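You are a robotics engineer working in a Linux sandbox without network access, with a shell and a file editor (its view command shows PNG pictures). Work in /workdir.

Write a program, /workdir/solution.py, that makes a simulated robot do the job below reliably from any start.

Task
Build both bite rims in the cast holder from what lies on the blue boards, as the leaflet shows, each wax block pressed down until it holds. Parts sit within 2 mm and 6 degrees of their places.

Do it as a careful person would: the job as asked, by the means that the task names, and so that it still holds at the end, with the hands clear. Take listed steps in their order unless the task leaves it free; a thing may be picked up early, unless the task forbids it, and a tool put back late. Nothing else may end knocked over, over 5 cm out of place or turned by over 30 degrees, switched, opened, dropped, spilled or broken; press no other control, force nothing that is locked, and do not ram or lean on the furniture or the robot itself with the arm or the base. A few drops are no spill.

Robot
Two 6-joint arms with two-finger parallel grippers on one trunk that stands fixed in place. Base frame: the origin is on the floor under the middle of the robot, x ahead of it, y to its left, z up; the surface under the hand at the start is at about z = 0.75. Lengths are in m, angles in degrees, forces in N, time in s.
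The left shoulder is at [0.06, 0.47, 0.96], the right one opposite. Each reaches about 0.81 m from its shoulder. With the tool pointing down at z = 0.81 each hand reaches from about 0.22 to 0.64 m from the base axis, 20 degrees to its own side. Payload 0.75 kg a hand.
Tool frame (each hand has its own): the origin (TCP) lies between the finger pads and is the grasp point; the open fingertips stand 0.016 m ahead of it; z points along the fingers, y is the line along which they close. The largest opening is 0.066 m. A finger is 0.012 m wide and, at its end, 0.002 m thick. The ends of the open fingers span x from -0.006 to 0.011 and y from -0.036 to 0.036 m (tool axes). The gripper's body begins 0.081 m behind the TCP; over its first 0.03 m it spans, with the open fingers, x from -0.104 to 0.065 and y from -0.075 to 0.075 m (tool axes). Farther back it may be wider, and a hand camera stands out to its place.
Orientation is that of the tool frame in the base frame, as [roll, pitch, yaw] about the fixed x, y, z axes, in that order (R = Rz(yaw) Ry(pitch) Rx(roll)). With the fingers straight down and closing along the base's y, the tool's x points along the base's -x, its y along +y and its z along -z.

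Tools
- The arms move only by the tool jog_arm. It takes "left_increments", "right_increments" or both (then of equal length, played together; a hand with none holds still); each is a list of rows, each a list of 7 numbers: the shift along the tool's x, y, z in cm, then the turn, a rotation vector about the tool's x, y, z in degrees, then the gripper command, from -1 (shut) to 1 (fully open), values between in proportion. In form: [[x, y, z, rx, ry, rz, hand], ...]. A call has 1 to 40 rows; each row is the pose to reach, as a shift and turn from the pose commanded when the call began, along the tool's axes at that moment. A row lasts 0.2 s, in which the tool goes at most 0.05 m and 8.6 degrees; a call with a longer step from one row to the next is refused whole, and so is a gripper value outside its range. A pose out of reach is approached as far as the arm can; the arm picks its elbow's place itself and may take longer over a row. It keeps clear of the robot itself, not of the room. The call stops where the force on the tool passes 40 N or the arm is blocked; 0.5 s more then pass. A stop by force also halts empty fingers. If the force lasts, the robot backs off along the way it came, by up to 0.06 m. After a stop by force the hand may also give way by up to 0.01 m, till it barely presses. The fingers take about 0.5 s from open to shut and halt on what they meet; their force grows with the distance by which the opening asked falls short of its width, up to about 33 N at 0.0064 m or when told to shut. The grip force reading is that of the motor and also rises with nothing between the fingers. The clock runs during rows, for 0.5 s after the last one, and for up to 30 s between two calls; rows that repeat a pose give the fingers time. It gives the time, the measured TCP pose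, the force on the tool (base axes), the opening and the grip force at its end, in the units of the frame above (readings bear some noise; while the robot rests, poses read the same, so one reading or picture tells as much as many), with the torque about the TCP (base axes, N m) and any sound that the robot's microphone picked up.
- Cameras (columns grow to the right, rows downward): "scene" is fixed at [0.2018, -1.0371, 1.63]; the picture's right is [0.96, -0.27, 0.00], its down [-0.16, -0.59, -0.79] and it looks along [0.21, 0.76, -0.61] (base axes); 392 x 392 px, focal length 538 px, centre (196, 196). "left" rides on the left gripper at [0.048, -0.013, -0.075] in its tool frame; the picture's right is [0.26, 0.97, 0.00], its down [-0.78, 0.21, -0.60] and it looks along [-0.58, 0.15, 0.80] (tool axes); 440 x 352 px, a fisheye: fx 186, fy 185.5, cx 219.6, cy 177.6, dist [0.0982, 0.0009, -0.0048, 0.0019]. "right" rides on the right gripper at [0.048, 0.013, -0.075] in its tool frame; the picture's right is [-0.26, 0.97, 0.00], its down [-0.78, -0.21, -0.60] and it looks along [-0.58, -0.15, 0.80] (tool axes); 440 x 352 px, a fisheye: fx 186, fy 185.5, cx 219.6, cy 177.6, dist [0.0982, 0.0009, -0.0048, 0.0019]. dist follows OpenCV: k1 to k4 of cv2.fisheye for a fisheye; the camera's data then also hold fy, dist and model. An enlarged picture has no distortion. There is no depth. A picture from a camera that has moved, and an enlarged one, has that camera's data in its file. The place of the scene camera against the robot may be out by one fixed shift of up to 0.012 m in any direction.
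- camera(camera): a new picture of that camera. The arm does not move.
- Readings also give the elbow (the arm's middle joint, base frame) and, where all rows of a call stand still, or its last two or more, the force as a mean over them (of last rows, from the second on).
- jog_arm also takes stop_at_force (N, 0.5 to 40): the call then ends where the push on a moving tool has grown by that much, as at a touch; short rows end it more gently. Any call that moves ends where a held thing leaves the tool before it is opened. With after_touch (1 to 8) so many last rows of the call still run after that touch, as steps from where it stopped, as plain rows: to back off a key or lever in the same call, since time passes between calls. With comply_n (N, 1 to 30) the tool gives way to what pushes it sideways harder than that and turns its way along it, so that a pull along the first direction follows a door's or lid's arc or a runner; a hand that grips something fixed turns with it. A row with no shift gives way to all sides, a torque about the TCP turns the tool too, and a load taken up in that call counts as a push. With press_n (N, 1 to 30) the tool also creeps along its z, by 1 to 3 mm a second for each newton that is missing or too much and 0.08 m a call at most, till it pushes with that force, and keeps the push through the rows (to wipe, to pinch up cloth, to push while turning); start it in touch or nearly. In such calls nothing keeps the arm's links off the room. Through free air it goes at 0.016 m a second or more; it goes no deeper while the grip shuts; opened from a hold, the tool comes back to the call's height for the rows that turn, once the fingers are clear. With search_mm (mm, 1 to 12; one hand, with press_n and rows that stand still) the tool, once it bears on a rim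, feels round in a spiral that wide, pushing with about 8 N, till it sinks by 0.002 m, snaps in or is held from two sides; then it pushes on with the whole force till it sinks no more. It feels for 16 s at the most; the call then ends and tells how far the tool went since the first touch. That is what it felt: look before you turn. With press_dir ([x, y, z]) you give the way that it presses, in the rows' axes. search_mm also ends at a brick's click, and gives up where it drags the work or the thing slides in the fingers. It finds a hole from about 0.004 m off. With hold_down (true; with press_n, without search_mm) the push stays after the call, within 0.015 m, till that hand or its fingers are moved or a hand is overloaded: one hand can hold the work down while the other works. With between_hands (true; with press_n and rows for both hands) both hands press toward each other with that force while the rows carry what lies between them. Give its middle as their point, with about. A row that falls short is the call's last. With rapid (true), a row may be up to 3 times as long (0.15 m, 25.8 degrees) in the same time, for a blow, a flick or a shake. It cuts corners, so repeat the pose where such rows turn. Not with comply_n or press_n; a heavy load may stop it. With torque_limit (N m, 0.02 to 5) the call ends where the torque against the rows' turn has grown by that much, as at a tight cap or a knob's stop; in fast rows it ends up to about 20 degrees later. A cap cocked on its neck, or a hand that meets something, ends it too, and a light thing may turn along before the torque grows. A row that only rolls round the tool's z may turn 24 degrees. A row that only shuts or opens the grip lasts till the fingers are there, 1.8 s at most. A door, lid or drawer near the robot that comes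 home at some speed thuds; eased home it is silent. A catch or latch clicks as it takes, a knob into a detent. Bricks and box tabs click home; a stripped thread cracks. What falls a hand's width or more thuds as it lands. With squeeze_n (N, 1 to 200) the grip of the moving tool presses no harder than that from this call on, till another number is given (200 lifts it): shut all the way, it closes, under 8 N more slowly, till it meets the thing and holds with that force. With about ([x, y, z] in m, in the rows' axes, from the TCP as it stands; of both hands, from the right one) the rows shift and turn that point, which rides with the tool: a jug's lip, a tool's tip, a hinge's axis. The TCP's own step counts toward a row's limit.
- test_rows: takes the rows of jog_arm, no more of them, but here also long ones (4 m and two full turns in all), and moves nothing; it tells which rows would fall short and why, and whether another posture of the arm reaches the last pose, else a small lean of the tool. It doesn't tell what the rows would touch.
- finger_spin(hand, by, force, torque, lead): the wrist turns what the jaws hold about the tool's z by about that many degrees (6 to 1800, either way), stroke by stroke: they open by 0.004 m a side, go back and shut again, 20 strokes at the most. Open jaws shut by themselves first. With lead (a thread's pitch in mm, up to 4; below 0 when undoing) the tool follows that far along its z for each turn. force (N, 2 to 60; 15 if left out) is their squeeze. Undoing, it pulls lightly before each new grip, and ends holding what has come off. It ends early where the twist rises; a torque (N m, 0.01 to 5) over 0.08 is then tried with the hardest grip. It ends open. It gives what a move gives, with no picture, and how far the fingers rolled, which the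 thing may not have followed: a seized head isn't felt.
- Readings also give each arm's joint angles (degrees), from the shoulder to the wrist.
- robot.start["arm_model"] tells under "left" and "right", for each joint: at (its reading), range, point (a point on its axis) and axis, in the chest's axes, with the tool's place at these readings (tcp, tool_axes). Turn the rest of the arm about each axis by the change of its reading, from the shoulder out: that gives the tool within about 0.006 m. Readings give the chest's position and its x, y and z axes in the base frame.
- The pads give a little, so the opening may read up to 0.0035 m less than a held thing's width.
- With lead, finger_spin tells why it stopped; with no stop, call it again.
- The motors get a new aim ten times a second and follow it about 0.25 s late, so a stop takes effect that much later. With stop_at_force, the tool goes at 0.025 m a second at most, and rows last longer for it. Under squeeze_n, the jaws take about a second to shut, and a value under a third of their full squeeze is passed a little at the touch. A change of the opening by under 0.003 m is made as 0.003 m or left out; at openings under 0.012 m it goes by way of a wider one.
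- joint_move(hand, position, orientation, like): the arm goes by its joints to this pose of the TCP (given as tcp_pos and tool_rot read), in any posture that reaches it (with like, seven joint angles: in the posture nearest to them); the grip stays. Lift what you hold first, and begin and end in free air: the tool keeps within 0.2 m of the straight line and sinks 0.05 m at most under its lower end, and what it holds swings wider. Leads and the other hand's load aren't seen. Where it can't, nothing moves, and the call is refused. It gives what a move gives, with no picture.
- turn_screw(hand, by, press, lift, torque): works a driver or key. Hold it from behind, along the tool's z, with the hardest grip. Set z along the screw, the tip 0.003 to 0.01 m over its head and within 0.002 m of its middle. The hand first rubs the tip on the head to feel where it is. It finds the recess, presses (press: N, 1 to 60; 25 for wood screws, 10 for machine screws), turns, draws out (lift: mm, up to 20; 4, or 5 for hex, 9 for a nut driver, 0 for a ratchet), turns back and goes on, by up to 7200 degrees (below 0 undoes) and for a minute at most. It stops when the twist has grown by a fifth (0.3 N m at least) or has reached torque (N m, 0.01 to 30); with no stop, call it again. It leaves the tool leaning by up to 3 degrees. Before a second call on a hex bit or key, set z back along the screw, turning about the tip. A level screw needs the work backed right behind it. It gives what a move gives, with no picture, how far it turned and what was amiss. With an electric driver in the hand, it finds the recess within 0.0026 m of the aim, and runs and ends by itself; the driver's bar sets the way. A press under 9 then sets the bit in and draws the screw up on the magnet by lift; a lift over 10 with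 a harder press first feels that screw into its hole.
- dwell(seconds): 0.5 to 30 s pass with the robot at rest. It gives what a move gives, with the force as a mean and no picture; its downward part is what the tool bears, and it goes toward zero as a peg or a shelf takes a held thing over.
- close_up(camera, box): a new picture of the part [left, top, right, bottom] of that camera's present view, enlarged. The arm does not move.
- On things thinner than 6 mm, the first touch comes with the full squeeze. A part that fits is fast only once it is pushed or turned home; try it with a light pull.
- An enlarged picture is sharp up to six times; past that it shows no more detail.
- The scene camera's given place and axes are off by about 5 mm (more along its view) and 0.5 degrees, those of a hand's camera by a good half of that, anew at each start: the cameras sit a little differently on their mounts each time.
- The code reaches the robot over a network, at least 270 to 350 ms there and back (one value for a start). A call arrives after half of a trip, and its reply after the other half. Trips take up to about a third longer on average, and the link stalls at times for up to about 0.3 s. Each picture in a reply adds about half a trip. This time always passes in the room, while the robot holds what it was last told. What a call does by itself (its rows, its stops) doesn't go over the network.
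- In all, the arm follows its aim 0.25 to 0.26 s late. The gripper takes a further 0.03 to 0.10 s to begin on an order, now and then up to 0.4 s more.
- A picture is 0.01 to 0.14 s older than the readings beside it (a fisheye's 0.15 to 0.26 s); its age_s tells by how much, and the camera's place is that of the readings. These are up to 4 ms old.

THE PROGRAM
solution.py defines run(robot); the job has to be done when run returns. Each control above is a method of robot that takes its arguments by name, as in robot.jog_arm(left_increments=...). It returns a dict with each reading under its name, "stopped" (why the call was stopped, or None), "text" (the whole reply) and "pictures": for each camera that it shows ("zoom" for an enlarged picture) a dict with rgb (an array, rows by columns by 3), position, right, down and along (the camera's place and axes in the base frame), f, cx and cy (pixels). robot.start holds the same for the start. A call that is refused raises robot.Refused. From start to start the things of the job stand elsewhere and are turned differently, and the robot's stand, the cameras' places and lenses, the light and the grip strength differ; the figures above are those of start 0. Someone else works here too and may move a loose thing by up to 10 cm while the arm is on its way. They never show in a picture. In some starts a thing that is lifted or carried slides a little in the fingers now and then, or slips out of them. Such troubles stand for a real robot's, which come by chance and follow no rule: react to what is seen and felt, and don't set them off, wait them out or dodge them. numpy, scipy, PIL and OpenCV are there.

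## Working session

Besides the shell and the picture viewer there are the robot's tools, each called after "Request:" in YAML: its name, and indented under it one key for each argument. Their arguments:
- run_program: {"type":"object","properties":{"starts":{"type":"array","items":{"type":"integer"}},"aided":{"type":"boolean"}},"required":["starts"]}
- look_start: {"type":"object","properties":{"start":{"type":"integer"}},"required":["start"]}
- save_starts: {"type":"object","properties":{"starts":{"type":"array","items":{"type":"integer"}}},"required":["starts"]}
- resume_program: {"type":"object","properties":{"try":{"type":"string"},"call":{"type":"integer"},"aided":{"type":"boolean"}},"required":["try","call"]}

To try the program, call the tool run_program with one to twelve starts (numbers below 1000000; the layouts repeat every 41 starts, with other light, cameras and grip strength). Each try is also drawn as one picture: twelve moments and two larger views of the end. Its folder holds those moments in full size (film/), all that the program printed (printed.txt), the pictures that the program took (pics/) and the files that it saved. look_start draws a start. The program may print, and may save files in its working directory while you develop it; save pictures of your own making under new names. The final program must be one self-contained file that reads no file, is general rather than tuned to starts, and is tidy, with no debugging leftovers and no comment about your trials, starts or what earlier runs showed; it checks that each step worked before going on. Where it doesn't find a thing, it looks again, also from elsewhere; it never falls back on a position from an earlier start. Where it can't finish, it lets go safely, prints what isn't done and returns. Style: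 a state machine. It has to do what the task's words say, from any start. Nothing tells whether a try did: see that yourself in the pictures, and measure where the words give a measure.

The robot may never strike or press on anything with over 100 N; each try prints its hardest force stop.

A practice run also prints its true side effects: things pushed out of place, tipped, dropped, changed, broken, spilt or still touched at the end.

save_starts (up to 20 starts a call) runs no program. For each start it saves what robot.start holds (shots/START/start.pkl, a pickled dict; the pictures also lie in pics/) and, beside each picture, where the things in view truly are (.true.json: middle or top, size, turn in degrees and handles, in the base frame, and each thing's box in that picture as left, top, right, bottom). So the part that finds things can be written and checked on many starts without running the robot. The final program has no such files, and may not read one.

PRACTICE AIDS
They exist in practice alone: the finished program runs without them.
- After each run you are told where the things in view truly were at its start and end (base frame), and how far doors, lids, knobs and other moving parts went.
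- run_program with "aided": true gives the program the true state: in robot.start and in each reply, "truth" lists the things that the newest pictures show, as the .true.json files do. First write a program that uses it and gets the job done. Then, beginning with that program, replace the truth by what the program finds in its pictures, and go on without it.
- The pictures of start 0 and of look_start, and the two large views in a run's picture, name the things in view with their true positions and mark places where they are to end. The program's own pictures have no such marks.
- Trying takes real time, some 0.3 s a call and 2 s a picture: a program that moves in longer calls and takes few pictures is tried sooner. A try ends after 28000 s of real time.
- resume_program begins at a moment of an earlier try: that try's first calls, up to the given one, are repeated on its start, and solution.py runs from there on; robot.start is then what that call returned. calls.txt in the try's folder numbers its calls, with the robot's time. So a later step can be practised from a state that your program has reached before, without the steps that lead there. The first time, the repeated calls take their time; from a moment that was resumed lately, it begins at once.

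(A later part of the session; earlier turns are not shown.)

```bash
cd /workdir; cat src/0_head.py src/a_geometry.py src/b_mesh.py src/c_parts.py
```

```text
import collections
import functools
import itertools
import math
from dataclasses import dataclass

import cv2
import numpy as np
from scipy.optimize import least_squares

# ------------------------------------------------------------------ geometry

MM = 1e-3
UP = np.array([0.0, 0.0, 1.0])


def rot(axis, degrees):
    """Rotation about x (0), y (1) or z (2)."""
    c, s = math.cos(math.radians(degrees)), math.sin(math.radians(degrees))
    return np.array(([[1, 0, 0], [0, c, -s], [0, s, c]],
                     [[c, 0, s], [0, 1, 0], [-s, 0, c]],
                     [[c, -s, 0], [s, c, 0], [0, 0, 1]])[axis], float)


def pose(position=(0, 0, 0), rotation=None):
    T = np.eye(4)
    T[:3, 3] = position
    if rotation is not None:
        T[:3, :3] = rotation
    return T


def inv(T):
    return pose(-T[:3, :3].T @ T[:3, 3], T[:3, :3].T)


def apply(T, points):
    return np.asarray(points) @ T[:3, :3].T + T[:3, 3]


def twist(T):
    """Shift and rotation vector (radians) of a pose."""
    return np.r_[T[:3, 3], cv2.Rodrigues(np.ascontiguousarray(T[:3, :3]))[0].ravel()]


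def untwist(v):
    return pose(v[:3], cv2.Rodrigues(np.array(v[3:6], float))[0])


def shifted(T, shift):
    return pose(T[:3, 3] + shift, T[:3, :3])


def unit(v):
    return v / np.maximum(np.linalg.norm(v, axis=-1, keepdims=True), 1e-12)


def yaw_of(T):
    return math.degrees(math.atan2(T[1, 0] - T[0, 1], T[0, 0] + T[1, 1]))


def tilt_of(T):
    return math.degrees(math.acos(np.clip(T[2, 2], -1, 1)))


def angle_of(T):
    return math.degrees(math.acos(np.clip((np.trace(T[:3, :3]) - 1) / 2, -1, 1)))


def spread(shift_mm, turn_degrees):
    """Standard deviations of a pose, as a twist."""
    return np.r_[np.ones(3) * shift_mm * MM, np.radians(np.ones(3) * turn_degrees)]


def within(shift_mm, turn_degrees):
    """The covariance of a pose with these standard deviations."""
    return np.diag(spread(shift_mm, turn_degrees) ** 2)


def gap_between(A, B, point):
    """How far a point moves (mm) and how its frame turns (degrees) from pose A to pose B, in the room's axes."""
    return np.r_[(apply(B, point) - apply(A, point)) / MM, np.degrees(twist(B @ inv(A))[3:])]

# ------------------------------------------------------------------ meshes

class Shape:
    """Triangles that can hide things, and points on the edges that a camera can see."""

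    SPACING = 2 * MM
    MARGINS = np.array([0, 2, 5])

    def __init__(self):
        self.triangles = np.zeros((0, 3, 3))
        self.ends = np.zeros((0, 2, 3))
        self.sides = np.zeros((0, 2, 3))
        self.sharp = np.zeros(0, bool)
        self.paint = np.zeros(0, "U8")

    def loft(self, sections, paint, crease=35, ring=False, smooth=False):
        """Adds the solid through these sections (mm). A smooth one has creases only at its ends."""
        sections = np.asarray(sections, float) * MM
        n, k = sections.shape[:2]
        quads = [(i * k + j, i * k + (j + 1) % k, (i + 1) % n * k + (j + 1) % k, (i + 1) % n * k + j)
                 for i in range(n if ring else n - 1) for j in range(k)]
        for j in range(0 if ring else (k - 1) // 2):
            cap = (j, k - 1 - j, k - 2 - j, j + 1)
            quads += [cap, tuple((n - 1) * k + c for c in cap[::-1])]
        faces = np.array([t for a, b, c, d in quads for t in ((a, b, c), (a, c, d)) if len(set(t)) == 3])
        points = sections.reshape(-1, 3)
        if np.linalg.det(points[faces]).sum() < 0:
            faces = faces[:, ::-1]
        corners = points[faces]
        normals = unit(np.cross(corners[:, 1] - corners[:, 0], corners[:, 2] - corners[:, 0]))
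        self.triangles = np.r_[self.triangles, corners]
        if paint:
            owner = {(f[i], f[(i + 1) % 3]): m for m, f in enumerate(faces) for i in range(3)}
            drawn = sorted({tuple(sorted((q[i - 1], q[i]))) for q in quads for i in range(4) if q[i - 1] != q[i]})
            edges = np.array([(a, b, owner[a, b], owner[b, a]) for a, b in drawn])
            sides = normals[edges[:, 2:]]
            sharp = (sides[:, 0] * sides[:, 1]).sum(1) < math.cos(math.radians(crease))
            if smooth:
                sharp &= edges[:, 0] // k == edges[:, 1] // k
            self.add_edges(points[edges[:, :2]], sides, sharp, paint)
        return self

    def disc(self, x, y, z, radius, paint):
        """Adds a painted dot (mm); its rim counts as an outline seen from above."""
        a = np.linspace(0, 2 * np.pi, 25)
        rim = np.c_[x + radius * np.cos(a), y + radius * np.sin(a), z + 0 * a] * MM
        self.add_edges(np.stack([rim[:-1], rim[1:]], 1), np.tile([UP, -UP], (24, 1, 1)), np.zeros(24, bool), paint)
        return self

    def add_edges(self, ends, sides, sharp, paint):
        self.ends, self.sides = np.r_[self.ends, ends], np.r_[self.sides, sides]
        self.sharp, self.paint = np.r_[self.sharp, sharp], np.r_[self.paint, [paint] * len(sharp)]

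    def done(self):
        run = self.ends[:, 1] - self.ends[:, 0]
        length = np.linalg.norm(run, axis=1)
        count = np.ceil(length / self.SPACING).astype(int)
        self.edge = np.repeat(np.arange(len(count)), count)
        self.share = np.concatenate([(np.arange(c) + 0.5) / c for c in count])
        self.points = self.ends[self.edge, 0] + run[self.edge] * self.share[:, None]
        self.steps = (run / count[:, None])[self.edge]
        self.corners = np.unique(self.triangles.reshape(-1, 3).round(6), axis=0)
        self.low, self.high = self.corners.min(0), self.corners.max(0)
        self.middle = (self.low + self.high) / 2
        return self

    def relief(self):
        """The shape's height over a millimetre grid: as it is, and widened by each of the margins."""
        origin = self.low[:2] - 8 * MM
        columns, rows = np.round((self.high - self.low)[:2] / MM).astype(int) + 17
        cells = origin + np.dstack(np.meshgrid(np.arange(columns), np.arange(rows))) * MM
        heights = np.full((rows, columns), -1, np.float32)
        for a, b, c in self.triangles:
            if np.cross(b - a, c - a)[2] > 1e-9:
                u, v = np.moveaxis((cells - a[:2]) @ np.linalg.inv([(b - a)[:2], (c - a)[:2]]), -1, 0)
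                z = np.where((u >= 0) & (v >= 0) & (u + v <= 1), a[2] + u * (b - a)[2] + v * (c - a)[2], -1)
                heights = np.maximum(heights, z.astype(np.float32))
        discs = [cv2.getStructuringElement(cv2.MORPH_ELLIPSE, (2 * margin + 1,) * 2) for margin in self.MARGINS]
        return origin, np.dstack([cv2.dilate(heights, disc) for disc in discs])

    def touches(self, points):
        """For each set of points in the shape's frame, and each margin: whether any point comes that near."""
        origin, heights = self.relief
        cell = np.clip(np.round((points[..., :2] - origin) / MM).astype(int), 0, np.array(heights.shape[1::-1]) - 1)
        return (points[..., 2:] < heights[cell[..., 1], cell[..., 0]] + 0.5 * MM * self.MARGINS).any(-2)


# ------------------------------------------------------------------ the things of the job
# Sizes are in mm. In each thing's own frame z is up from its underside and the arch's front lies toward -y.

LEG, ARCH_DEPTH, ARCH_ORIGIN, LEG_END = 19.7, 20.9, 0.5, 26.1
POCKET, POCKET_FLOOR, PLATE_LIFT, PLATE_HEIGHT = 45, 12, 15.4, 9.6
WHOLE_ARCH = np.linspace(0, 180, 19)


def mirrored(half):
    half = np.array(half, float)
    return np.r_[half, half[::-1] * [-1, 1]]


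def level(outline, z):
    return np.c_[outline, np.full(len(outline), z)]


def inset(outline, by):
    run = unit(np.roll(outline, -1, 0) - outline)
    out = np.c_[run[:, 1], -run[:, 0]] * np.sign(cv2.contourArea(outline.astype(np.float32), True))
    before = np.roll(out, 1, 0)
    return outline - by * (out + before) / (1 + (out * before).sum(1, keepdims=True))


def on_arch(angle):
    """A point of the arch's centre line and the outward direction there."""
    c, s = math.cos(math.radians(angle)), math.sin(math.radians(angle))
    return np.array([LEG * c, ARCH_ORIGIN - ARCH_DEPTH * s]), unit(np.array([ARCH_DEPTH * c, -LEG * s]))


def swept(profile, angles, legs=True):
    """Sections of a profile (outward, up) along the arch, and along the legs that join it."""
    stations = [on_arch(angle) for angle in angles]
    if legs and angles[0] == 0:
        stations.insert(0, (np.array([LEG, LEG_END]), stations[0][1]))
    if legs and angles[-1] == 180:
        stations.append((np.array([-LEG, LEG_END]), stations[-1][1]))
    return np.array([[(*(centre + out * r), z) for r, z in profile] for centre, out in stations])


def holder_shape():
    turn = np.radians(np.linspace(0, 90, 5))
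    corner = np.c_[79.6 + 7.7 * np.cos(turn), 34.7 + 7.7 * np.sin(turn)]
    plate = mirrored(np.r_[corner[::-1], corner * [1, -1]])
    shape = Shape().loft([level(plate, 0), level(plate, POCKET_FLOOR - 0.2)], "metal", crease=40)
    wall = mirrored([(26.7, 33), (33, 26.7), (33, 0.6), (28.6, -15.8), (18.3, -27.2), (6.9, -31.8)])
    for x, paint in ((-POCKET, "mint"), (POCKET, "yellow")):
        rim = wall + [x, 0]
        shape.loft([level(rim, 11.8), level(rim, 16), level(inset(rim, 2.6), 16), level(inset(rim, 2.9), 11.8)],
                   "black", crease=180, ring=True)
        shape.disc(x, 3.1, 11.8, 11, paint).disc(x - 16, -36.9, 11.8, 3.8, paint)
    return shape.done()


def cast_shape(paint, teeth):
    base = mirrored([(25, 29), (29, 25), (29, 0.8), (25, -14), (16, -24), (6.1, -28)])
    shape = Shape().loft([level(inset(base, 0.6), 0), level(base, 0.6), level(base, 13)], paint, crease=50)
    shape.loft(swept(mirrored([(7.6, 12.8), (3.8, 21.5), (2.4, 22.8)]), WHOLE_ARCH), paint, smooth=True)
    if teeth:
        shape.loft(swept(mirrored([(3.5, 20), (4, 28), (1.5, 32)]), np.linspace(43, 137, 7)), None)
    return shape.done()


def baseplate_shape(paint, palate):
    outside = mirrored([(8.3, 0), (6.6, PLATE_HEIGHT - 1), (5.6, PLATE_HEIGHT)])
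    channel = np.r_[outside, mirrored([(6.5, 0), (4.7, PLATE_HEIGHT - 2)])[::-1]]
    shape = Shape()
    if palate:
        edge = swept([(-7.4, 0)], WHOLE_ARCH[::3])[:, 0, :2]
        shape.loft(swept(channel, WHOLE_ARCH), paint, smooth=True).loft([level(edge, 0.6), level(edge, 1.5)], paint)
    else:
        shape.loft(swept(channel, np.linspace(0, 44, 5)), paint, smooth=True)
        shape.loft(swept(channel, np.linspace(136, 180, 5)), paint, smooth=True)
        shape.loft(swept([(-7, 0), (-5, 6), (-7.9, 6), (-9.8, 0)], np.linspace(44, 136, 9)), paint, smooth=True)
    return shape.done()


def curved_shape():
    profile = mirrored([(4.6, 0), (5, 0.4), (5, 11.4), (4.4, 12)])
    return Shape().loft(swept(profile, WHOLE_ARCH, legs=False), "red", smooth=True).done()


def bar_shape(paint, length):
    outline = mirrored([(5, length / 2), (5, -length / 2)])
    return Shape().loft([level(outline, 0), level(outline, 11.2), level(inset(outline, 0.8), 12)], paint, 40).done()


@functools.lru_cache(maxsize=None)
def fingers_shape(opening):
    """Both fingers in the tool's frame, this many mm apart."""
    shape, turn = Shape(), np.radians(np.arange(0, 360, 30))
    for side in (1, -1):
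        tip = [(-1.5, 0.2, 16.3), (8.2, 0.2, 16.3), (8.2, 1.5, 16.3), (-1.5, 1.5, 16.3)]
        root = [(-27.7, 7.3, -58), (23.7, 7.3, -58), (23.7, 32.1, -58), (-27.7, 22, -58)]
        knuckle = [np.c_[22.3 + 5.6 * np.sin(turn), y + 0 * turn, -49.5 + 5.6 * np.cos(turn)] for y in (7.3, 25.1)]
        for sections, paint in (([tip, root], "black"), (knuckle, None)):
            shape.loft((np.array(sections) + [0, opening / 2, 0]) * [1, side, 1], paint, crease=180)
    return shape.done()


HOLDER = holder_shape()
```

```bash
cd /workdir; cat src/d_picture.py src/e_fit.py
```

```text
# ------------------------------------------------------------------ pictures

# Each paint's hue (degrees), its least and greatest saturation, and how far it may stray from those.
PAINTS = {"red": (1, 0.48, 0.8, 0.09), "pink": (350, 0.24, 0.48, 0.08), "magenta": (323, 0.24, 0.65, 0.1),
          "brown": (22, 0.4, 0.75, 0.07), "yellow": (44, 0.24, 0.58, 0.07), "mint": (154, 0.24, 0.4, 0.08),
          "blue": (213, 0.38, 0.6, 0.1), "bench": (150, 0.04, 0.08, 0.07), "metal": (220, 0, 0.04, 0.1),
          "black": (0, 0, 0, 0.45)}


def ramp(value, start, end):
    return np.clip((value - start) / (end - start), 0, 1)


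def likeness(colours, paint):
    """How well colours suit a paint, from 0 to 1. Overexposure bleaches a paint and shifts its hue."""
    hue, least, greatest, stray = PAINTS[paint]
    hsv = cv2.cvtColor(np.float32(colours / 255).reshape(-1, 1, 3), cv2.COLOR_RGB2HSV).reshape(colours.shape)
    chroma, value = hsv[..., 1] * np.exp(1j * np.radians(hsv[..., 0] - hue)), hsv[..., 2]
    glare = ramp(value, 0.88, 1)
    off = abs(chroma - np.clip(chroma.real, least * (1 - 0.75 * glare), greatest))
    lit = {"black": ramp(value, 0.42, 0.25), "metal": ramp(value, 0.2, 0.4),
           "bench": ramp(value, 0.1, 0.18) * (1 - glare)}.get(paint, ramp(value, 0.08, 0.2))
    return lit / (1 + (off / stray) ** 4)


def white_balance(shot):
    """Gains that make the fingers in a hand's picture as black as they are."""
    colours = shot["rgb"][130:300].reshape(-1, 3) + 1.0
    dark = colours[abs(colours.mean(1) - 45) < 25]
    return np.array([1.03, 1, 0.99]) / np.median(dark / dark[:, 1:2], axis=0)


class Picture:
    """A camera picture, plain or fisheye, with its colours balanced by `gain`, taken from the pose `T`."""

    def __init__(self, shot, gain=1.0, T=None):
        rgb = shot["rgb"].astype(np.float32)
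        rgb *= 1 + (gain - 1) * ramp(rgb.max(2, keepdims=True), 255, 220)
        self.rgb = cv2.GaussianBlur(rgb, (0, 0), 0.7)
        self.f, self.centre = shot["f"], np.array([shot["cx"], shot["cy"]]) - 0.5
        self.focal = np.array([shot["f"], shot.get("fy", shot["f"])])
        self.dist = shot.get("dist") if shot.get("model") == "fisheye" else None
        self.T = T

    def project(self, points):
        """Pixels of points given in the camera's frame."""
        side, depth = points[..., :2], points[..., 2:]
        if self.dist is None:
            return self.centre + self.focal * side / np.maximum(depth, 1e-4)
        angle = np.arctan2(np.linalg.norm(side, axis=-1, keepdims=True), depth)
        return self.centre + self.focal * unit(side) * angle * np.polyval([*self.dist[::-1], 1], angle ** 2)

    def shows(self, points, border=3):
        pixels = self.project(points)
        inside = ((pixels > border) & (pixels < np.array(self.rgb.shape[1::-1]) - 1 - border)).all(-1)
        return inside & (unit(points)[..., 2] > 0.47)

    def sample(self, grid):
        """Colours at a grid of points."""
        return cv2.remap(self.rgb, self.project(grid).astype(np.float32), None, cv2.INTER_LINEAR,
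                         borderMode=cv2.BORDER_REPLICATE)


# ------------------------------------------------------------------ fitting shapes to edges

@dataclass(eq=False)
class Body:
    """A shape and its pose in the camera's frame. A fixed one only hides others."""
    shape: Shape
    T: np.ndarray
    fixed: bool = False
    score: float = 0.0
    seen: float = 0.0
    doubt: np.ndarray = None


@dataclass
class Link:
    """Expects `body` at `offset` in the frame of `anchor` (None: the camera), with the covariance `doubt`."""
    anchor: Body
    body: Body
    offset: np.ndarray
    doubt: np.ndarray


def hidden(points, triangles, margin=0.5 * MM):
    """Which points (camera frame) lie behind one of the triangles."""
    a, b, c = triangles.astype(np.float32).transpose(1, 0, 2)
    normal = np.cross(b - a, c - a)
    reach = (normal * a).sum(1)
    front = reach < 0
    a, b, c, normal, reach = a[front], b[front], c[front], normal[front], reach[front]
    near = (points - margin * unit(points)).astype(np.float32)
    behind = near @ normal.T < reach
    for p, q in ((a, b), (b, c), (c, a)):
        behind &= near @ np.cross(p, q).T <= 0
    return behind.any(1)


class Outline:
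    """The visible edge points of a body, each with the line across the edge along which to search."""

    def __init__(self, body, triangles, pictures):
        shape, T = body.shape, body.T
        facing = np.einsum("nij,nj->ni", shape.sides, inv(T)[:3, 3] - shape.ends[:, 0]) > 0
        contour = facing[:, 0] != facing[:, 1]
        index = np.flatnonzero((contour | (shape.sharp & facing.all(1)))[shape.edge])
        points = apply(T, shape.points[index])
        across = np.cross(unit(points), shape.steps[index] @ T[:3, :3].T)
        length = np.linalg.norm(across, axis=1)
        across = unit(across) * np.where(facing[shape.edge[index], 0], 1, -1)[:, None]
        source = np.full(len(index), -1)
        for n, picture in sorted(enumerate(pictures), key=lambda item: item[1].f):
            source[picture.shows(points)] = n
        keep = (source >= 0) & (length > 0.2 * MM)
        keep[keep] = ~hidden(points[keep] + 0.15 * MM * across[keep], triangles)
        self.body, self.index, self.source = body, index[keep], source[keep]
        self.points, self.across, self.length = points[keep], across[keep], length[keep]
        self.contour, self.paint = contour[shape.edge[self.index]], shape.paint[shape.edge[self.index]]

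    def scan(self, pictures, reach):
        """Rates every place on the search lines as the edge: a step in colour, with the body's paint inside."""
        self.pixel = np.linalg.norm(self.points, axis=1) / np.array([p.f for p in pictures])[self.source]
        step = np.maximum(0.7 * self.pixel, reach / 24)
        half = min(int(reach / step.min()), 24) + 5
        self.offsets = step[:, None] * np.arange(-half, half + 1)
        lines = self.points[:, None] + self.offsets[..., None] * self.across[:, None]
        colours = np.zeros(lines.shape, np.float32)
        for n, picture in enumerate(pictures):
            if (self.source == n).any():
                colours[self.source == n] = picture.sample(lines[self.source == n])
        own = np.zeros(self.offsets.shape, np.float32)
        for paint in set(self.paint):
            own[self.paint == paint] = likeness(colours[self.paint == paint], paint)
        light = np.log(colours + 20)
        change = np.roll(light, -1, 1) - np.roll(light, 1, 1)
        grey = change.mean(2, keepdims=True)
        slope = np.sqrt(grey[..., 0] ** 2 + 3 * ((change - grey) ** 2).sum(2))
        before, after = np.roll(slope, 1, 1), np.roll(slope, -1, 1)
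        peak = (slope >= before) & (slope > after)
        self.offsets += peak * step[:, None] * 0.5 * (after - before) / np.maximum(2 * slope - before - after, 1e-6)
        inside = np.maximum(np.roll(own, 2, 1), np.roll(own, 3, 1))
        outside = np.minimum(np.roll(own, -2, 1), np.roll(own, -3, 1))
        fits = inside * np.where(self.contour[:, None], 1 - 0.75 * outside, 0.6 * outside)
        self.rating = peak * slope ** 2 / (slope ** 2 + 0.12 ** 2) * (0.02 + fits)
        self.rating[:, :3] = self.rating[:, -3:] = 0

    def misses(self, width):
        """How far each point is from its likeliest edge now, how sure that edge is, and its variance."""
        now = apply(self.body.T, self.body.shape.points[self.index])
        gap = self.offsets - ((now - self.points) * self.across).sum(1, keepdims=True)
        odds = self.rating * np.exp(-0.5 * (gap / np.hypot(width, 0.6 * self.pixel[:, None])) ** 2)
        total = odds.sum(1) + 1e-9
        miss = (odds * gap).sum(1) / total
        variance = (odds * (gap - miss[:, None]) ** 2).sum(1) / total
        return miss, total / (total + 0.15), variance + (0.15 * MM) ** 2 + (0.4 * self.pixel) ** 2 + (width / 4) ** 2

    def equations(self, width):
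        miss, sure, variance = self.misses(width)
        across = self.across @ self.body.T[:3, :3]
        slopes = np.c_[across, np.cross(self.body.shape.points[self.index], across)]
        return slopes, miss, sure / variance * self.length / (6 * MM)


def adjoint(T):
    R, (x, y, z) = T[:3, :3], T[:3, 3]
    return np.block([[R, np.array([[0, -z, y], [z, 0, -x], [-y, x, 0]]) @ R], [np.zeros((3, 3)), R]])


def fit(pictures, bodies, links, widths=(2, 1, 0.5, 0.3)):
    """Moves the free bodies until their edges lie on those in the pictures, searching ever nearer (mm)."""
    free = [body for body in bodies if not body.fixed]
    slot = {body: slice(6 * n, 6 * n + 6) for n, body in enumerate(free)}
    for width in np.array(widths) * MM:
        triangles = np.concatenate([apply(body.T, body.shape.triangles) for body in bodies])
        outlines = [Outline(body, triangles, pictures) for body in free]
        outlines = [outline for outline in outlines if len(outline.index) > 3]
        for outline in outlines:
            outline.scan(pictures, 2.5 * width)
        for _ in range(4):
            H, g = np.diag(np.tile(spread(100, 90) ** -2, len(free))), np.zeros(6 * len(free))
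            for outline in outlines:
                slopes, miss, weight = outline.equations(width)
                H[slot[outline.body], slot[outline.body]] += slopes.T * weight @ slopes
                g[slot[outline.body]] += slopes.T @ (weight * miss)
            for link in links:
                between = link.body.T if link.anchor is None else inv(link.anchor.T) @ link.body.T
                slopes = np.zeros((6, len(g)))
                if link.body in slot:
                    slopes[:, slot[link.body]] = np.eye(6)
                if link.anchor in slot:
                    slopes[:, slot[link.anchor]] = -adjoint(inv(between))
                weighted = np.linalg.solve(link.doubt, slopes).T
                H += weighted @ slopes
                g -= weighted @ twist(inv(link.offset) @ between)
            change = np.linalg.solve(H, g)
            for body in free:
                body.T = body.T @ untwist(change[slot[body]])
    doubt = np.linalg.inv(H)
    for body in free:
        body.score, body.seen, body.doubt = 0.0, 0.0, doubt[slot[body], slot[body]]
    for outline in outlines:
        weight = outline.length * np.where(outline.contour, 1, 0.3)
        outline.body.seen = weight.sum()
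        outline.body.score = float(weight @ outline.misses(0.3 * MM)[1] / weight.sum())
    return outlines
```

```bash
cd /workdir; cat src/f_arm.py src/g_find.py
```

```text
# ------------------------------------------------------------------ arms

UPPER_ARM, FOREARM, HAND = np.array([0.05955, 0, 0.3]), 0.3, 0.19974
DOWN = rot(0, 180)
TIP = np.array([3.3, 0, 16.3]) * MM
WIDEST = 66 * MM
BODY = np.array([(x, y, z) for z in (-0.081, -0.111)
                 for x, half in ((0.065, 0.03), (0.02, 0.075), (-0.03, 0.075), (-0.067, 0.04), (-0.104, 0.03))
                 for y in np.linspace(-half, half, 5 if z > -0.1 else 2)])
TABLE, BOARD = 0.75, 8 * MM
CRUISE = TABLE + 0.085


class Setback(Exception):
    """A step did not work out as planned."""


class Upset(Setback):
    """The holder, or something built on it, is no longer where it was."""


def forward(q):
    """The tool's pose in the shoulder's frame."""
    R = rot(2, q[0]) @ rot(1, q[1])
    elbow = R @ UPPER_ARM
    R = R @ rot(1, q[2])
    wrist = elbow + FOREARM * R[:, 2]
    R = R @ rot(2, q[3]) @ rot(1, q[4]) @ rot(2, q[5])
    return pose(wrist + HAND * R[:, 2], R)


def inverse(T):
    """Joint angles for one or many tool poses in the shoulder's frame."""
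    R = T[..., :3, :3]
    x, y, z = np.moveaxis(T[..., :3, 3] - HAND * R[..., 2], -1, 0)
    upper, crank = np.linalg.norm(UPPER_ARM), math.atan2(UPPER_ARM[0], UPPER_ARM[2])
    bend = np.arccos(np.clip((x * x + y * y + z * z - upper ** 2 - FOREARM ** 2) / (2 * upper * FOREARM), -1, 1))
    waist = np.arctan2(y, x)
    rise = np.arctan2(np.hypot(x, y), z) - np.arctan2(FOREARM * np.sin(bend), upper + FOREARM * np.cos(bend))
    along = np.stack([np.cos(waist) * np.sin(rise + bend), np.sin(waist) * np.sin(rise + bend),
                      np.cos(rise + bend)], -1)
    side = np.stack([-np.sin(waist), np.cos(waist), 0 * waist], -1)
    M = np.stack([np.cross(side, along), side, along], -2) @ R
    return np.degrees(np.stack([waist, rise - crank, bend + crank, np.arctan2(M[..., 1, 2], M[..., 0, 2]),
                                np.arccos(np.clip(M[..., 2, 2], -1, 1)), np.arctan2(M[..., 2, 1], -M[..., 2, 0])], -1))


def strain(q):
    """How awkward one or many postures are; infinite beyond the limits."""
    low, high = np.array([-100, -70, 37, -110, 14, -168]), np.array([100, 68, 158, 110, 120, 168])
    cost = (np.maximum(62 - q[..., 2], 0) / 12) ** 2 + (np.maximum(q[..., 2] - 135, 0) / 10) ** 2
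    cost = cost + (np.maximum(30 - q[..., 4], 0) / 12) ** 2 + (np.maximum(abs(q[..., 5]) - 145, 0) / 15) ** 2
    return np.where(((q > low) & (q < high)).all(-1), cost, np.inf)


def steps_between(A, B, shift, turn):
    between = inv(A) @ B
    return max(math.ceil(np.linalg.norm(between[:3, 3]) / shift), math.ceil(angle_of(between) / turn), 1)


class Arm:
    """One arm with its hand and camera. Poses are true ones: the readings corrected by `errors`."""

    ERROR_SPREAD = np.r_[0.5, 0.5, 0.5, 2.5, 1.2, 3, spread([6, 6, 4], 0.5), spread(3.5, 0.25)]
    FRICTION = np.array([0.12, 0.95, 0.32, 0.16, 0.18, 0.1])
    STIFFNESS = np.array([6.0, 4.6, 4.0, 1.2, 1.6, 0.5])
    SCATTER = np.array([0.55, 0.55, 0.55, 0.12, 0.12, 0.12])

    def __init__(self, robot, side):
        self.robot, self.side = robot, side
        self.sign = 1 if side == "left" else -1
        self.shoulder = pose(np.add(robot.start["arm_model"][side]["point"][1], robot.start["chest position"]))
        self.errors = np.zeros(18)
        self.friction = np.array([self.FRICTION, self.FRICTION])
        shot = robot.start["pictures"][side]
        self.gain, self.fisheye = white_balance(shot), Picture(shot)
        self.opening, self.aim, self.snapped = WIDEST, None, False
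        self.read(robot.start)
        u, _, vt = np.linalg.svd(np.c_[shot["right"], shot["down"], shot["along"]])
        self.mount = inv(self.measured) @ pose(shot["position"], u @ vt)

    def read(self, reply):
        roll, pitch, yaw = reply[f"{self.side}_tool_rot"]
        self.measured = pose(reply[f"{self.side}_tcp_pos"], rot(2, yaw) @ rot(1, pitch) @ rot(0, roll))
        self.q = inverse(inv(self.shoulder) @ self.measured)
        self.width, self.reply = reply[f"{self.side}_grip_width"], reply
        self.snapped |= any(line.startswith("heard") and "snap" in line for line in reply["text"].splitlines())

    # -- geometry

    def tool(self, q=None):
        return self.shoulder @ untwist(self.errors[6:12]) @ forward((self.q if q is None else q) + self.errors[:6])

    def lens(self):
        """The camera's pose in the tool's frame."""
        return self.mount @ untwist(self.errors[12:])

    def camera(self, q=None):
        return self.tool(q) @ self.lens()

    def joints(self, T):
        return inverse(inv(self.shoulder @ untwist(self.errors[6:12])) @ T) - self.errors[:6]

    def jacobian(self, point):
        """Shift of a point of the tool (mm) and its turn (degrees), for one degree of each joint."""
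        T = self.tool()
        nudged = [self.tool(self.q + 0.01 * axis) for axis in np.eye(6)]
        return np.array([gap_between(T, U, point) for U in nudged]).T / 0.01

    def hull(self):
        return np.r_[BODY, [TIP + [0, side * self.width / 2, 0] for side in (1, -1)]]

    def fingers(self):
        return Body(fingers_shape(round(self.width / MM)), inv(self.lens()), fixed=True)

    # -- moving

    def sync(self):
        """Makes the commanded pose a known one: the present."""
        reading, T = self.reply, self.measured
        self.read(self.robot.joint_move(hand=self.side, position=reading[f"{self.side}_tcp_pos"],
                                        orientation=reading[f"{self.side}_tool_rot"],
                                        like=reading[f"{self.side}_joint angles"]))
        self.aim = T

    @staticmethod
    def sag(q):
        """How far the commands must lie from a posture to bear the arm's weight there."""
        T, lowered = forward(np.r_[0, q[1:]]), forward(np.r_[0, q[1:]] + [0, 0, 0, 0, 90, 0])
        roll = math.sin(math.radians(q[1] + q[2])) * math.sin(math.radians(q[3])) * math.sin(math.radians(q[4]))
        return np.array([0, -2.2 * T[0, 3], -0.48, 0.55 * roll, 0.4 * lowered[2, 2], 0])

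    def play(self, commands):
        """Sends joint commands as rows of tool poses."""
        poses, last = [], inverse(inv(self.shoulder) @ self.aim)
        for command in commands:
            count = steps_between(forward(last), forward(command), 0.04, 7.5)
            poses += [self.shoulder @ forward(q) for q in np.linspace(last, command, count + 1)[1:]]
            last = command
        grip = float(np.interp(self.opening / MM, [0, 26, 66], [-1, -0.2, 1]))
        for first in range(0, len(poses), 40):
            batch = poses[first:first + 40]
            rows = [(twist(inv(self.aim) @ T) / spread(10, 1)).tolist() + [grip] for T in batch]
            self.read(self.robot.jog_arm(**{f"{self.side}_increments": rows}))
            self.aim = self.measured if self.reply["stopped"] else batch[-1]
            if self.reply["stopped"]:
                raise Setback(f"the {self.side} arm was stopped: {self.reply['stopped']}")

    def follow(self, path, learn=False):
        """Follows joint postures, commanding each joint as far ahead as its friction holds it back."""
        commands, last = [], self.q
        for q in path:
            way = np.sign(q - last) * (abs(q - self.q) > 0.05)
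            commands.append(q + self.sag(q) + way * np.where(way > 0, *self.friction))
            last = q
        self.play(commands + [commands[-1]] * 2 + [last + self.sag(last)])
        if learn:
            short = np.clip(way * (last - self.q), -0.3, 0.3)
            self.friction += 0.2 * short * [way > 0, way < 0]
            self.friction = np.clip(self.friction, 0.2 * self.FRICTION, 2.5 * self.FRICTION)

    def line(self, A, B, step):
        """Postures along the straight way between two tool poses."""
        turn = twist(inv(A) @ B) * [0, 0, 0, 1, 1, 1]
        return [self.joints(shifted(A @ untwist(share * turn), share * (B - A)[:3, 3]))
                for share in np.linspace(0, 1, steps_between(A, B, step, 5) + 1)[1:]]

    def slide(self, T, step=0.01):
        self.follow(self.line(self.tool(), T, step))

    def travel(self, T, load=np.zeros((0, 3))):
        """Goes up, across and down to a tool pose, no farther out than it starts or ends."""
        hull, start = np.r_[self.hull(), load], self.tool()
        outmost = max(apply(start, hull)[:, 0].max(), apply(T, hull)[:, 0].max(), 0.6)

        def clear(U):
            points = apply(U, hull)
            return shifted(U, [min(outmost - points[:, 0].max(), 0), 0, max(CRUISE - points[:, 2].min(), 0)])

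        first, last = self.joints(clear(start)), self.joints(clear(T))
        count = max(math.ceil((abs(last - first) / [3, 3, 4, 6, 6, 7]).max()), 1)
        across = [self.joints(clear(self.tool(q))) for q in np.linspace(first, last, count + 1)[1:]]
        self.follow(self.line(start, clear(start), 0.015) + across + self.line(clear(T), T, 0.015))

    def correction(self, T, point, weights):
        """The joint change toward a tool pose that leaves the least error, given that each moved joint adds some."""
        J, gap = self.jacobian(point), gap_between(self.tool(), T, point) * weights
        scatter = np.c_[np.linalg.solve(J, np.diag(self.SCATTER)), np.diag(0.04 + 0.1 * self.FRICTION)]
        options = []
        for moved in itertools.product((0, 1), repeat=6):
            used = J * weights[:, None] * moved
            change = np.linalg.solve(used.T @ used + 0.002 * np.eye(6), used.T @ gap)
            options.append((((gap - used @ change) ** 2).sum() + 0.6 * ((used @ scatter) ** 2).sum(), change))
        return min(options[1:], key=lambda option: option[0])[1]

    def settle(self, T, point=TIP, tolerance=0.7, tries=10):
        """Corrects until a point of the tool is within so many mm of where the tool pose puts it, if it can."""
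        weights = np.array([1, 1, 0.5, 0.3, 0.3, 0.45])
        for attempt in range(tries + 1):
            error = np.linalg.norm(gap_between(self.tool(), T, point) * weights)
            if error < tolerance * (1 + attempt / tries) or attempt == tries:
                return error
            self.follow([self.q + self.correction(T, point, weights)], learn=True)

    def press(self, point, forces):
        """Pushes a point of the tool straight down, with one force (N) after another until a snap, then eases off."""
        newton = -MM * np.degrees(self.jacobian(point)[2]) / self.STIFFNESS
        rest, last = self.q + self.sag(self.q), 0
        lead = self.FRICTION * np.clip(50 * newton, -1, 1)
        for force in forces:
            if not self.snapped:
                self.play([rest + lead + push * newton for push in (*range(last + 4, force, 4), force, force, force)])
                last = force
        self.play([rest + last / 2 * newton] + [rest] * 2)

    def grip(self, opening):
        self.opening = min(opening, WIDEST)
        self.play([self.q + self.sag(self.q)] * 4)

    def park(self):
        self.travel(pose([0.3, self.sign * 0.47, 1.0], rot(2, 180) @ DOWN))

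    # -- looking

    def picture(self):
        return Picture(self.robot.camera(camera=self.side)["pictures"][self.side], self.gain, self.camera())

    def close_up(self, points):
        """An enlarged picture of these points of the room."""
        pixels = self.fisheye.project(apply(inv(self.camera()), points))
        size = np.array(self.fisheye.rgb.shape[1::-1])
        half = np.clip(np.ptp(pixels, axis=0).max() / 2 + 14, 40, 120)
        middle = np.clip((pixels.min(0) + pixels.max(0)) / 2, half + size * 0.04, size * 0.96 - half)
        box = [int(edge) for edge in (*(middle - half), *(middle + half))]
        return Picture(self.robot.close_up(camera=self.side, box=box)["pictures"]["zoom"], self.gain, self.camera())

    def view(self, target, distance, spin=0, sway=0):
        """A tool pose from which the camera sees the target past the fingers, or None."""
        x, y, _ = target - self.shoulder[:3, 3]
        gaze = unit(np.array([-0.2, 0.05 * self.sign, 1]))
        options = []
        for lean in range(-20, 56, 5):
            R = rot(2, math.degrees(math.atan2(y, x)) + 180) @ rot(1, lean) @ rot(0, sway) @ DOWN @ rot(2, spin)
            T = pose(target - R @ (distance * gaze + self.lens()[:3, 3]), R)
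            points = apply(T, self.hull())
            if points[:, 2].min() > TABLE + 0.07 and points[:, 0].max() < max(0.62, target[0] + 0.06):
                options.append((strain(self.joints(T)) + (lean / 20) ** 2, T))
        cost, T = min(options, key=lambda option: option[0], default=(np.inf, None))
        return T if np.isfinite(cost) else None

# ------------------------------------------------------------------ finding things

class PlanView:
    """A picture redrawn as seen from straight above, true to scale at the height of `centre`."""

    def __init__(self, picture, blinds, centre, half, pixel):
        ticks = np.arange(-round(half / pixel), round(half / pixel) + 1) * pixel
        self.grid = centre + np.dstack([*np.meshgrid(ticks, ticks), np.zeros((len(ticks),) * 2)])
        points = apply(inv(picture.T), self.grid)
        self.pixel, self.rgb = pixel, picture.sample(points)
        covered = hidden(points[::2, ::2].reshape(-1, 3), apply(blinds.T, blinds.shape.triangles))
        covered = cv2.resize(covered.reshape(points[::2, ::2].shape[:2]).astype(np.uint8), points.shape[:2])
        self.valid = picture.shows(points) & ~cv2.dilate(covered, np.ones((7, 7))).astype(bool)

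    def stamp(self, polygons, half):
        """A mask that holds these polygons, given about its middle."""
        half = round(half / self.pixel)
        mask = np.zeros((2 * half + 1,) * 2, np.uint8)
        for polygon in np.round((polygons[..., :2] / self.pixel + half) * 16).astype(np.int32):
            cv2.fillConvexPoly(mask, polygon, 255, cv2.LINE_8, 4)
        return mask.astype(np.float32) / 255

    def best_matches(self, evidence, templates):
        """For each template, its best rating and the place of that."""
        for template in templates:
            rating = cv2.filter2D(evidence * self.valid, -1, template, borderType=cv2.BORDER_CONSTANT)
            place = np.unravel_index(rating.argmax(), rating.shape)
            yield rating[place], self.grid[place]


def guess_holder(picture, blinds, centre):
    """Likely poses of the holder, from the two dark rims of its pockets."""
    top = 15 * MM
    view = PlanView(picture, blinds, np.r_[centre[:2], TABLE + top], 0.22, 2 * MM)
    light = np.log(view.rgb.mean(2) + 20)
    dark = np.minimum(cv2.morphologyEx(light, cv2.MORPH_BLACKHAT, np.ones((6, 6))), 0.6)
    rims = HOLDER.triangles[(HOLDER.triangles[:, :, 2] > top).all(1)]
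    yaws = np.arange(0, 360, 5)
    masks = [view.stamp(rims @ rot(2, yaw).T, 0.1) for yaw in yaws]
    templates = [cv2.GaussianBlur(mask, (0, 0), 0.8) - cv2.GaussianBlur(mask, (0, 0), 4) for mask in masks]
    matches = list(view.best_matches(dark, templates))
    ratings = np.array([rating for rating, _ in matches])
    best = ratings.argmax()
    opposite = np.where(abs((yaws - yaws[best]) % 360 - 180) < 20, ratings, -np.inf).argmax()
    return [pose(matches[n][1] - top * UP, rot(2, yaws[n])) for n in (best, opposite)]


def guess_part(shape, picture, blinds, centre, half):
    """Likely poses of a part, from the patches of its paint: a few turns for each patch."""
    paint, width = shape.paint[0], (shape.high - shape.low)[:2].mean()
    view = PlanView(picture, blinds, centre, half, 2 * MM)
    evidence = likeness(view.rgb, paint) * view.valid
    patch = (cv2.GaussianBlur(evidence, (0, 0), 0.35 * width / view.pixel)
             - cv2.GaussianBlur(evidence, (0, 0), 0.7 * width / view.pixel))
    peaks = (patch == cv2.dilate(patch, np.ones((9, 9)))) & (patch > 0.04)
    for spot in view.grid[peaks][np.argsort(-patch[peaks])[:3]]:
        near = PlanView(picture, blinds, spot, 0.8 * width + 12 * MM, width / 36)
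        sight = (spot - picture.T[:3, 3]) / (spot - picture.T[:3, 3])[2]
        yaws = np.arange(0, 360, 10)
        templates = []
        for yaw in yaws:
            corners = (shape.triangles - shape.middle) @ rot(2, yaw).T
            mask = near.stamp(corners - corners[..., 2:] * sight, width + 6 * MM)
            templates.append((1.6 * mask - 0.6 * cv2.dilate(mask, np.ones((7, 7)))) / mask.sum())
        matches = list(near.best_matches(likeness(near.rgb, paint), templates))
        ratings = np.array([rating for rating, _ in matches])
        tops = [n for n in np.argsort(-ratings) if ratings[n] >= max(ratings[n - 1], ratings[n - len(yaws) + 1])]
        if ratings.max() > 0.25:
            yield [pose(matches[n][1], rot(2, yaws[n])) @ pose(-shape.middle)
                   for n in tops[:5] if ratings[n] > 0.85 * ratings.max()]


def silhouette(picture, bodies):
    filled = np.zeros(picture.rgb.shape[:2], np.uint8)
    for corners in np.concatenate([apply(body.T, body.shape.triangles) for body in bodies]):
        cv2.fillConvexPoly(filled, np.clip(picture.project(corners), -999, 999).round().astype(np.int32), 1)
    return filled


def coverage(picture, body, others):
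    """How much of a body's outline is filled with its paint, and how much of a band just outside it."""
    inside, free = silhouette(picture, [body]), silhouette(picture, others) == 0
    band = np.ones((2 * round(2 * MM * picture.f / np.linalg.norm(body.T[:3, 3])) + 1,) * 2)
    ring = (cv2.dilate(inside, band) > cv2.dilate(inside, np.ones((3, 3)))) & free
    own = likeness(picture.rgb, body.shape.paint[0])
    inside = (inside > 0) & free
    return own[inside].sum() / (inside.sum() + 1), own[ring].sum() / (ring.sum() + 1)
```

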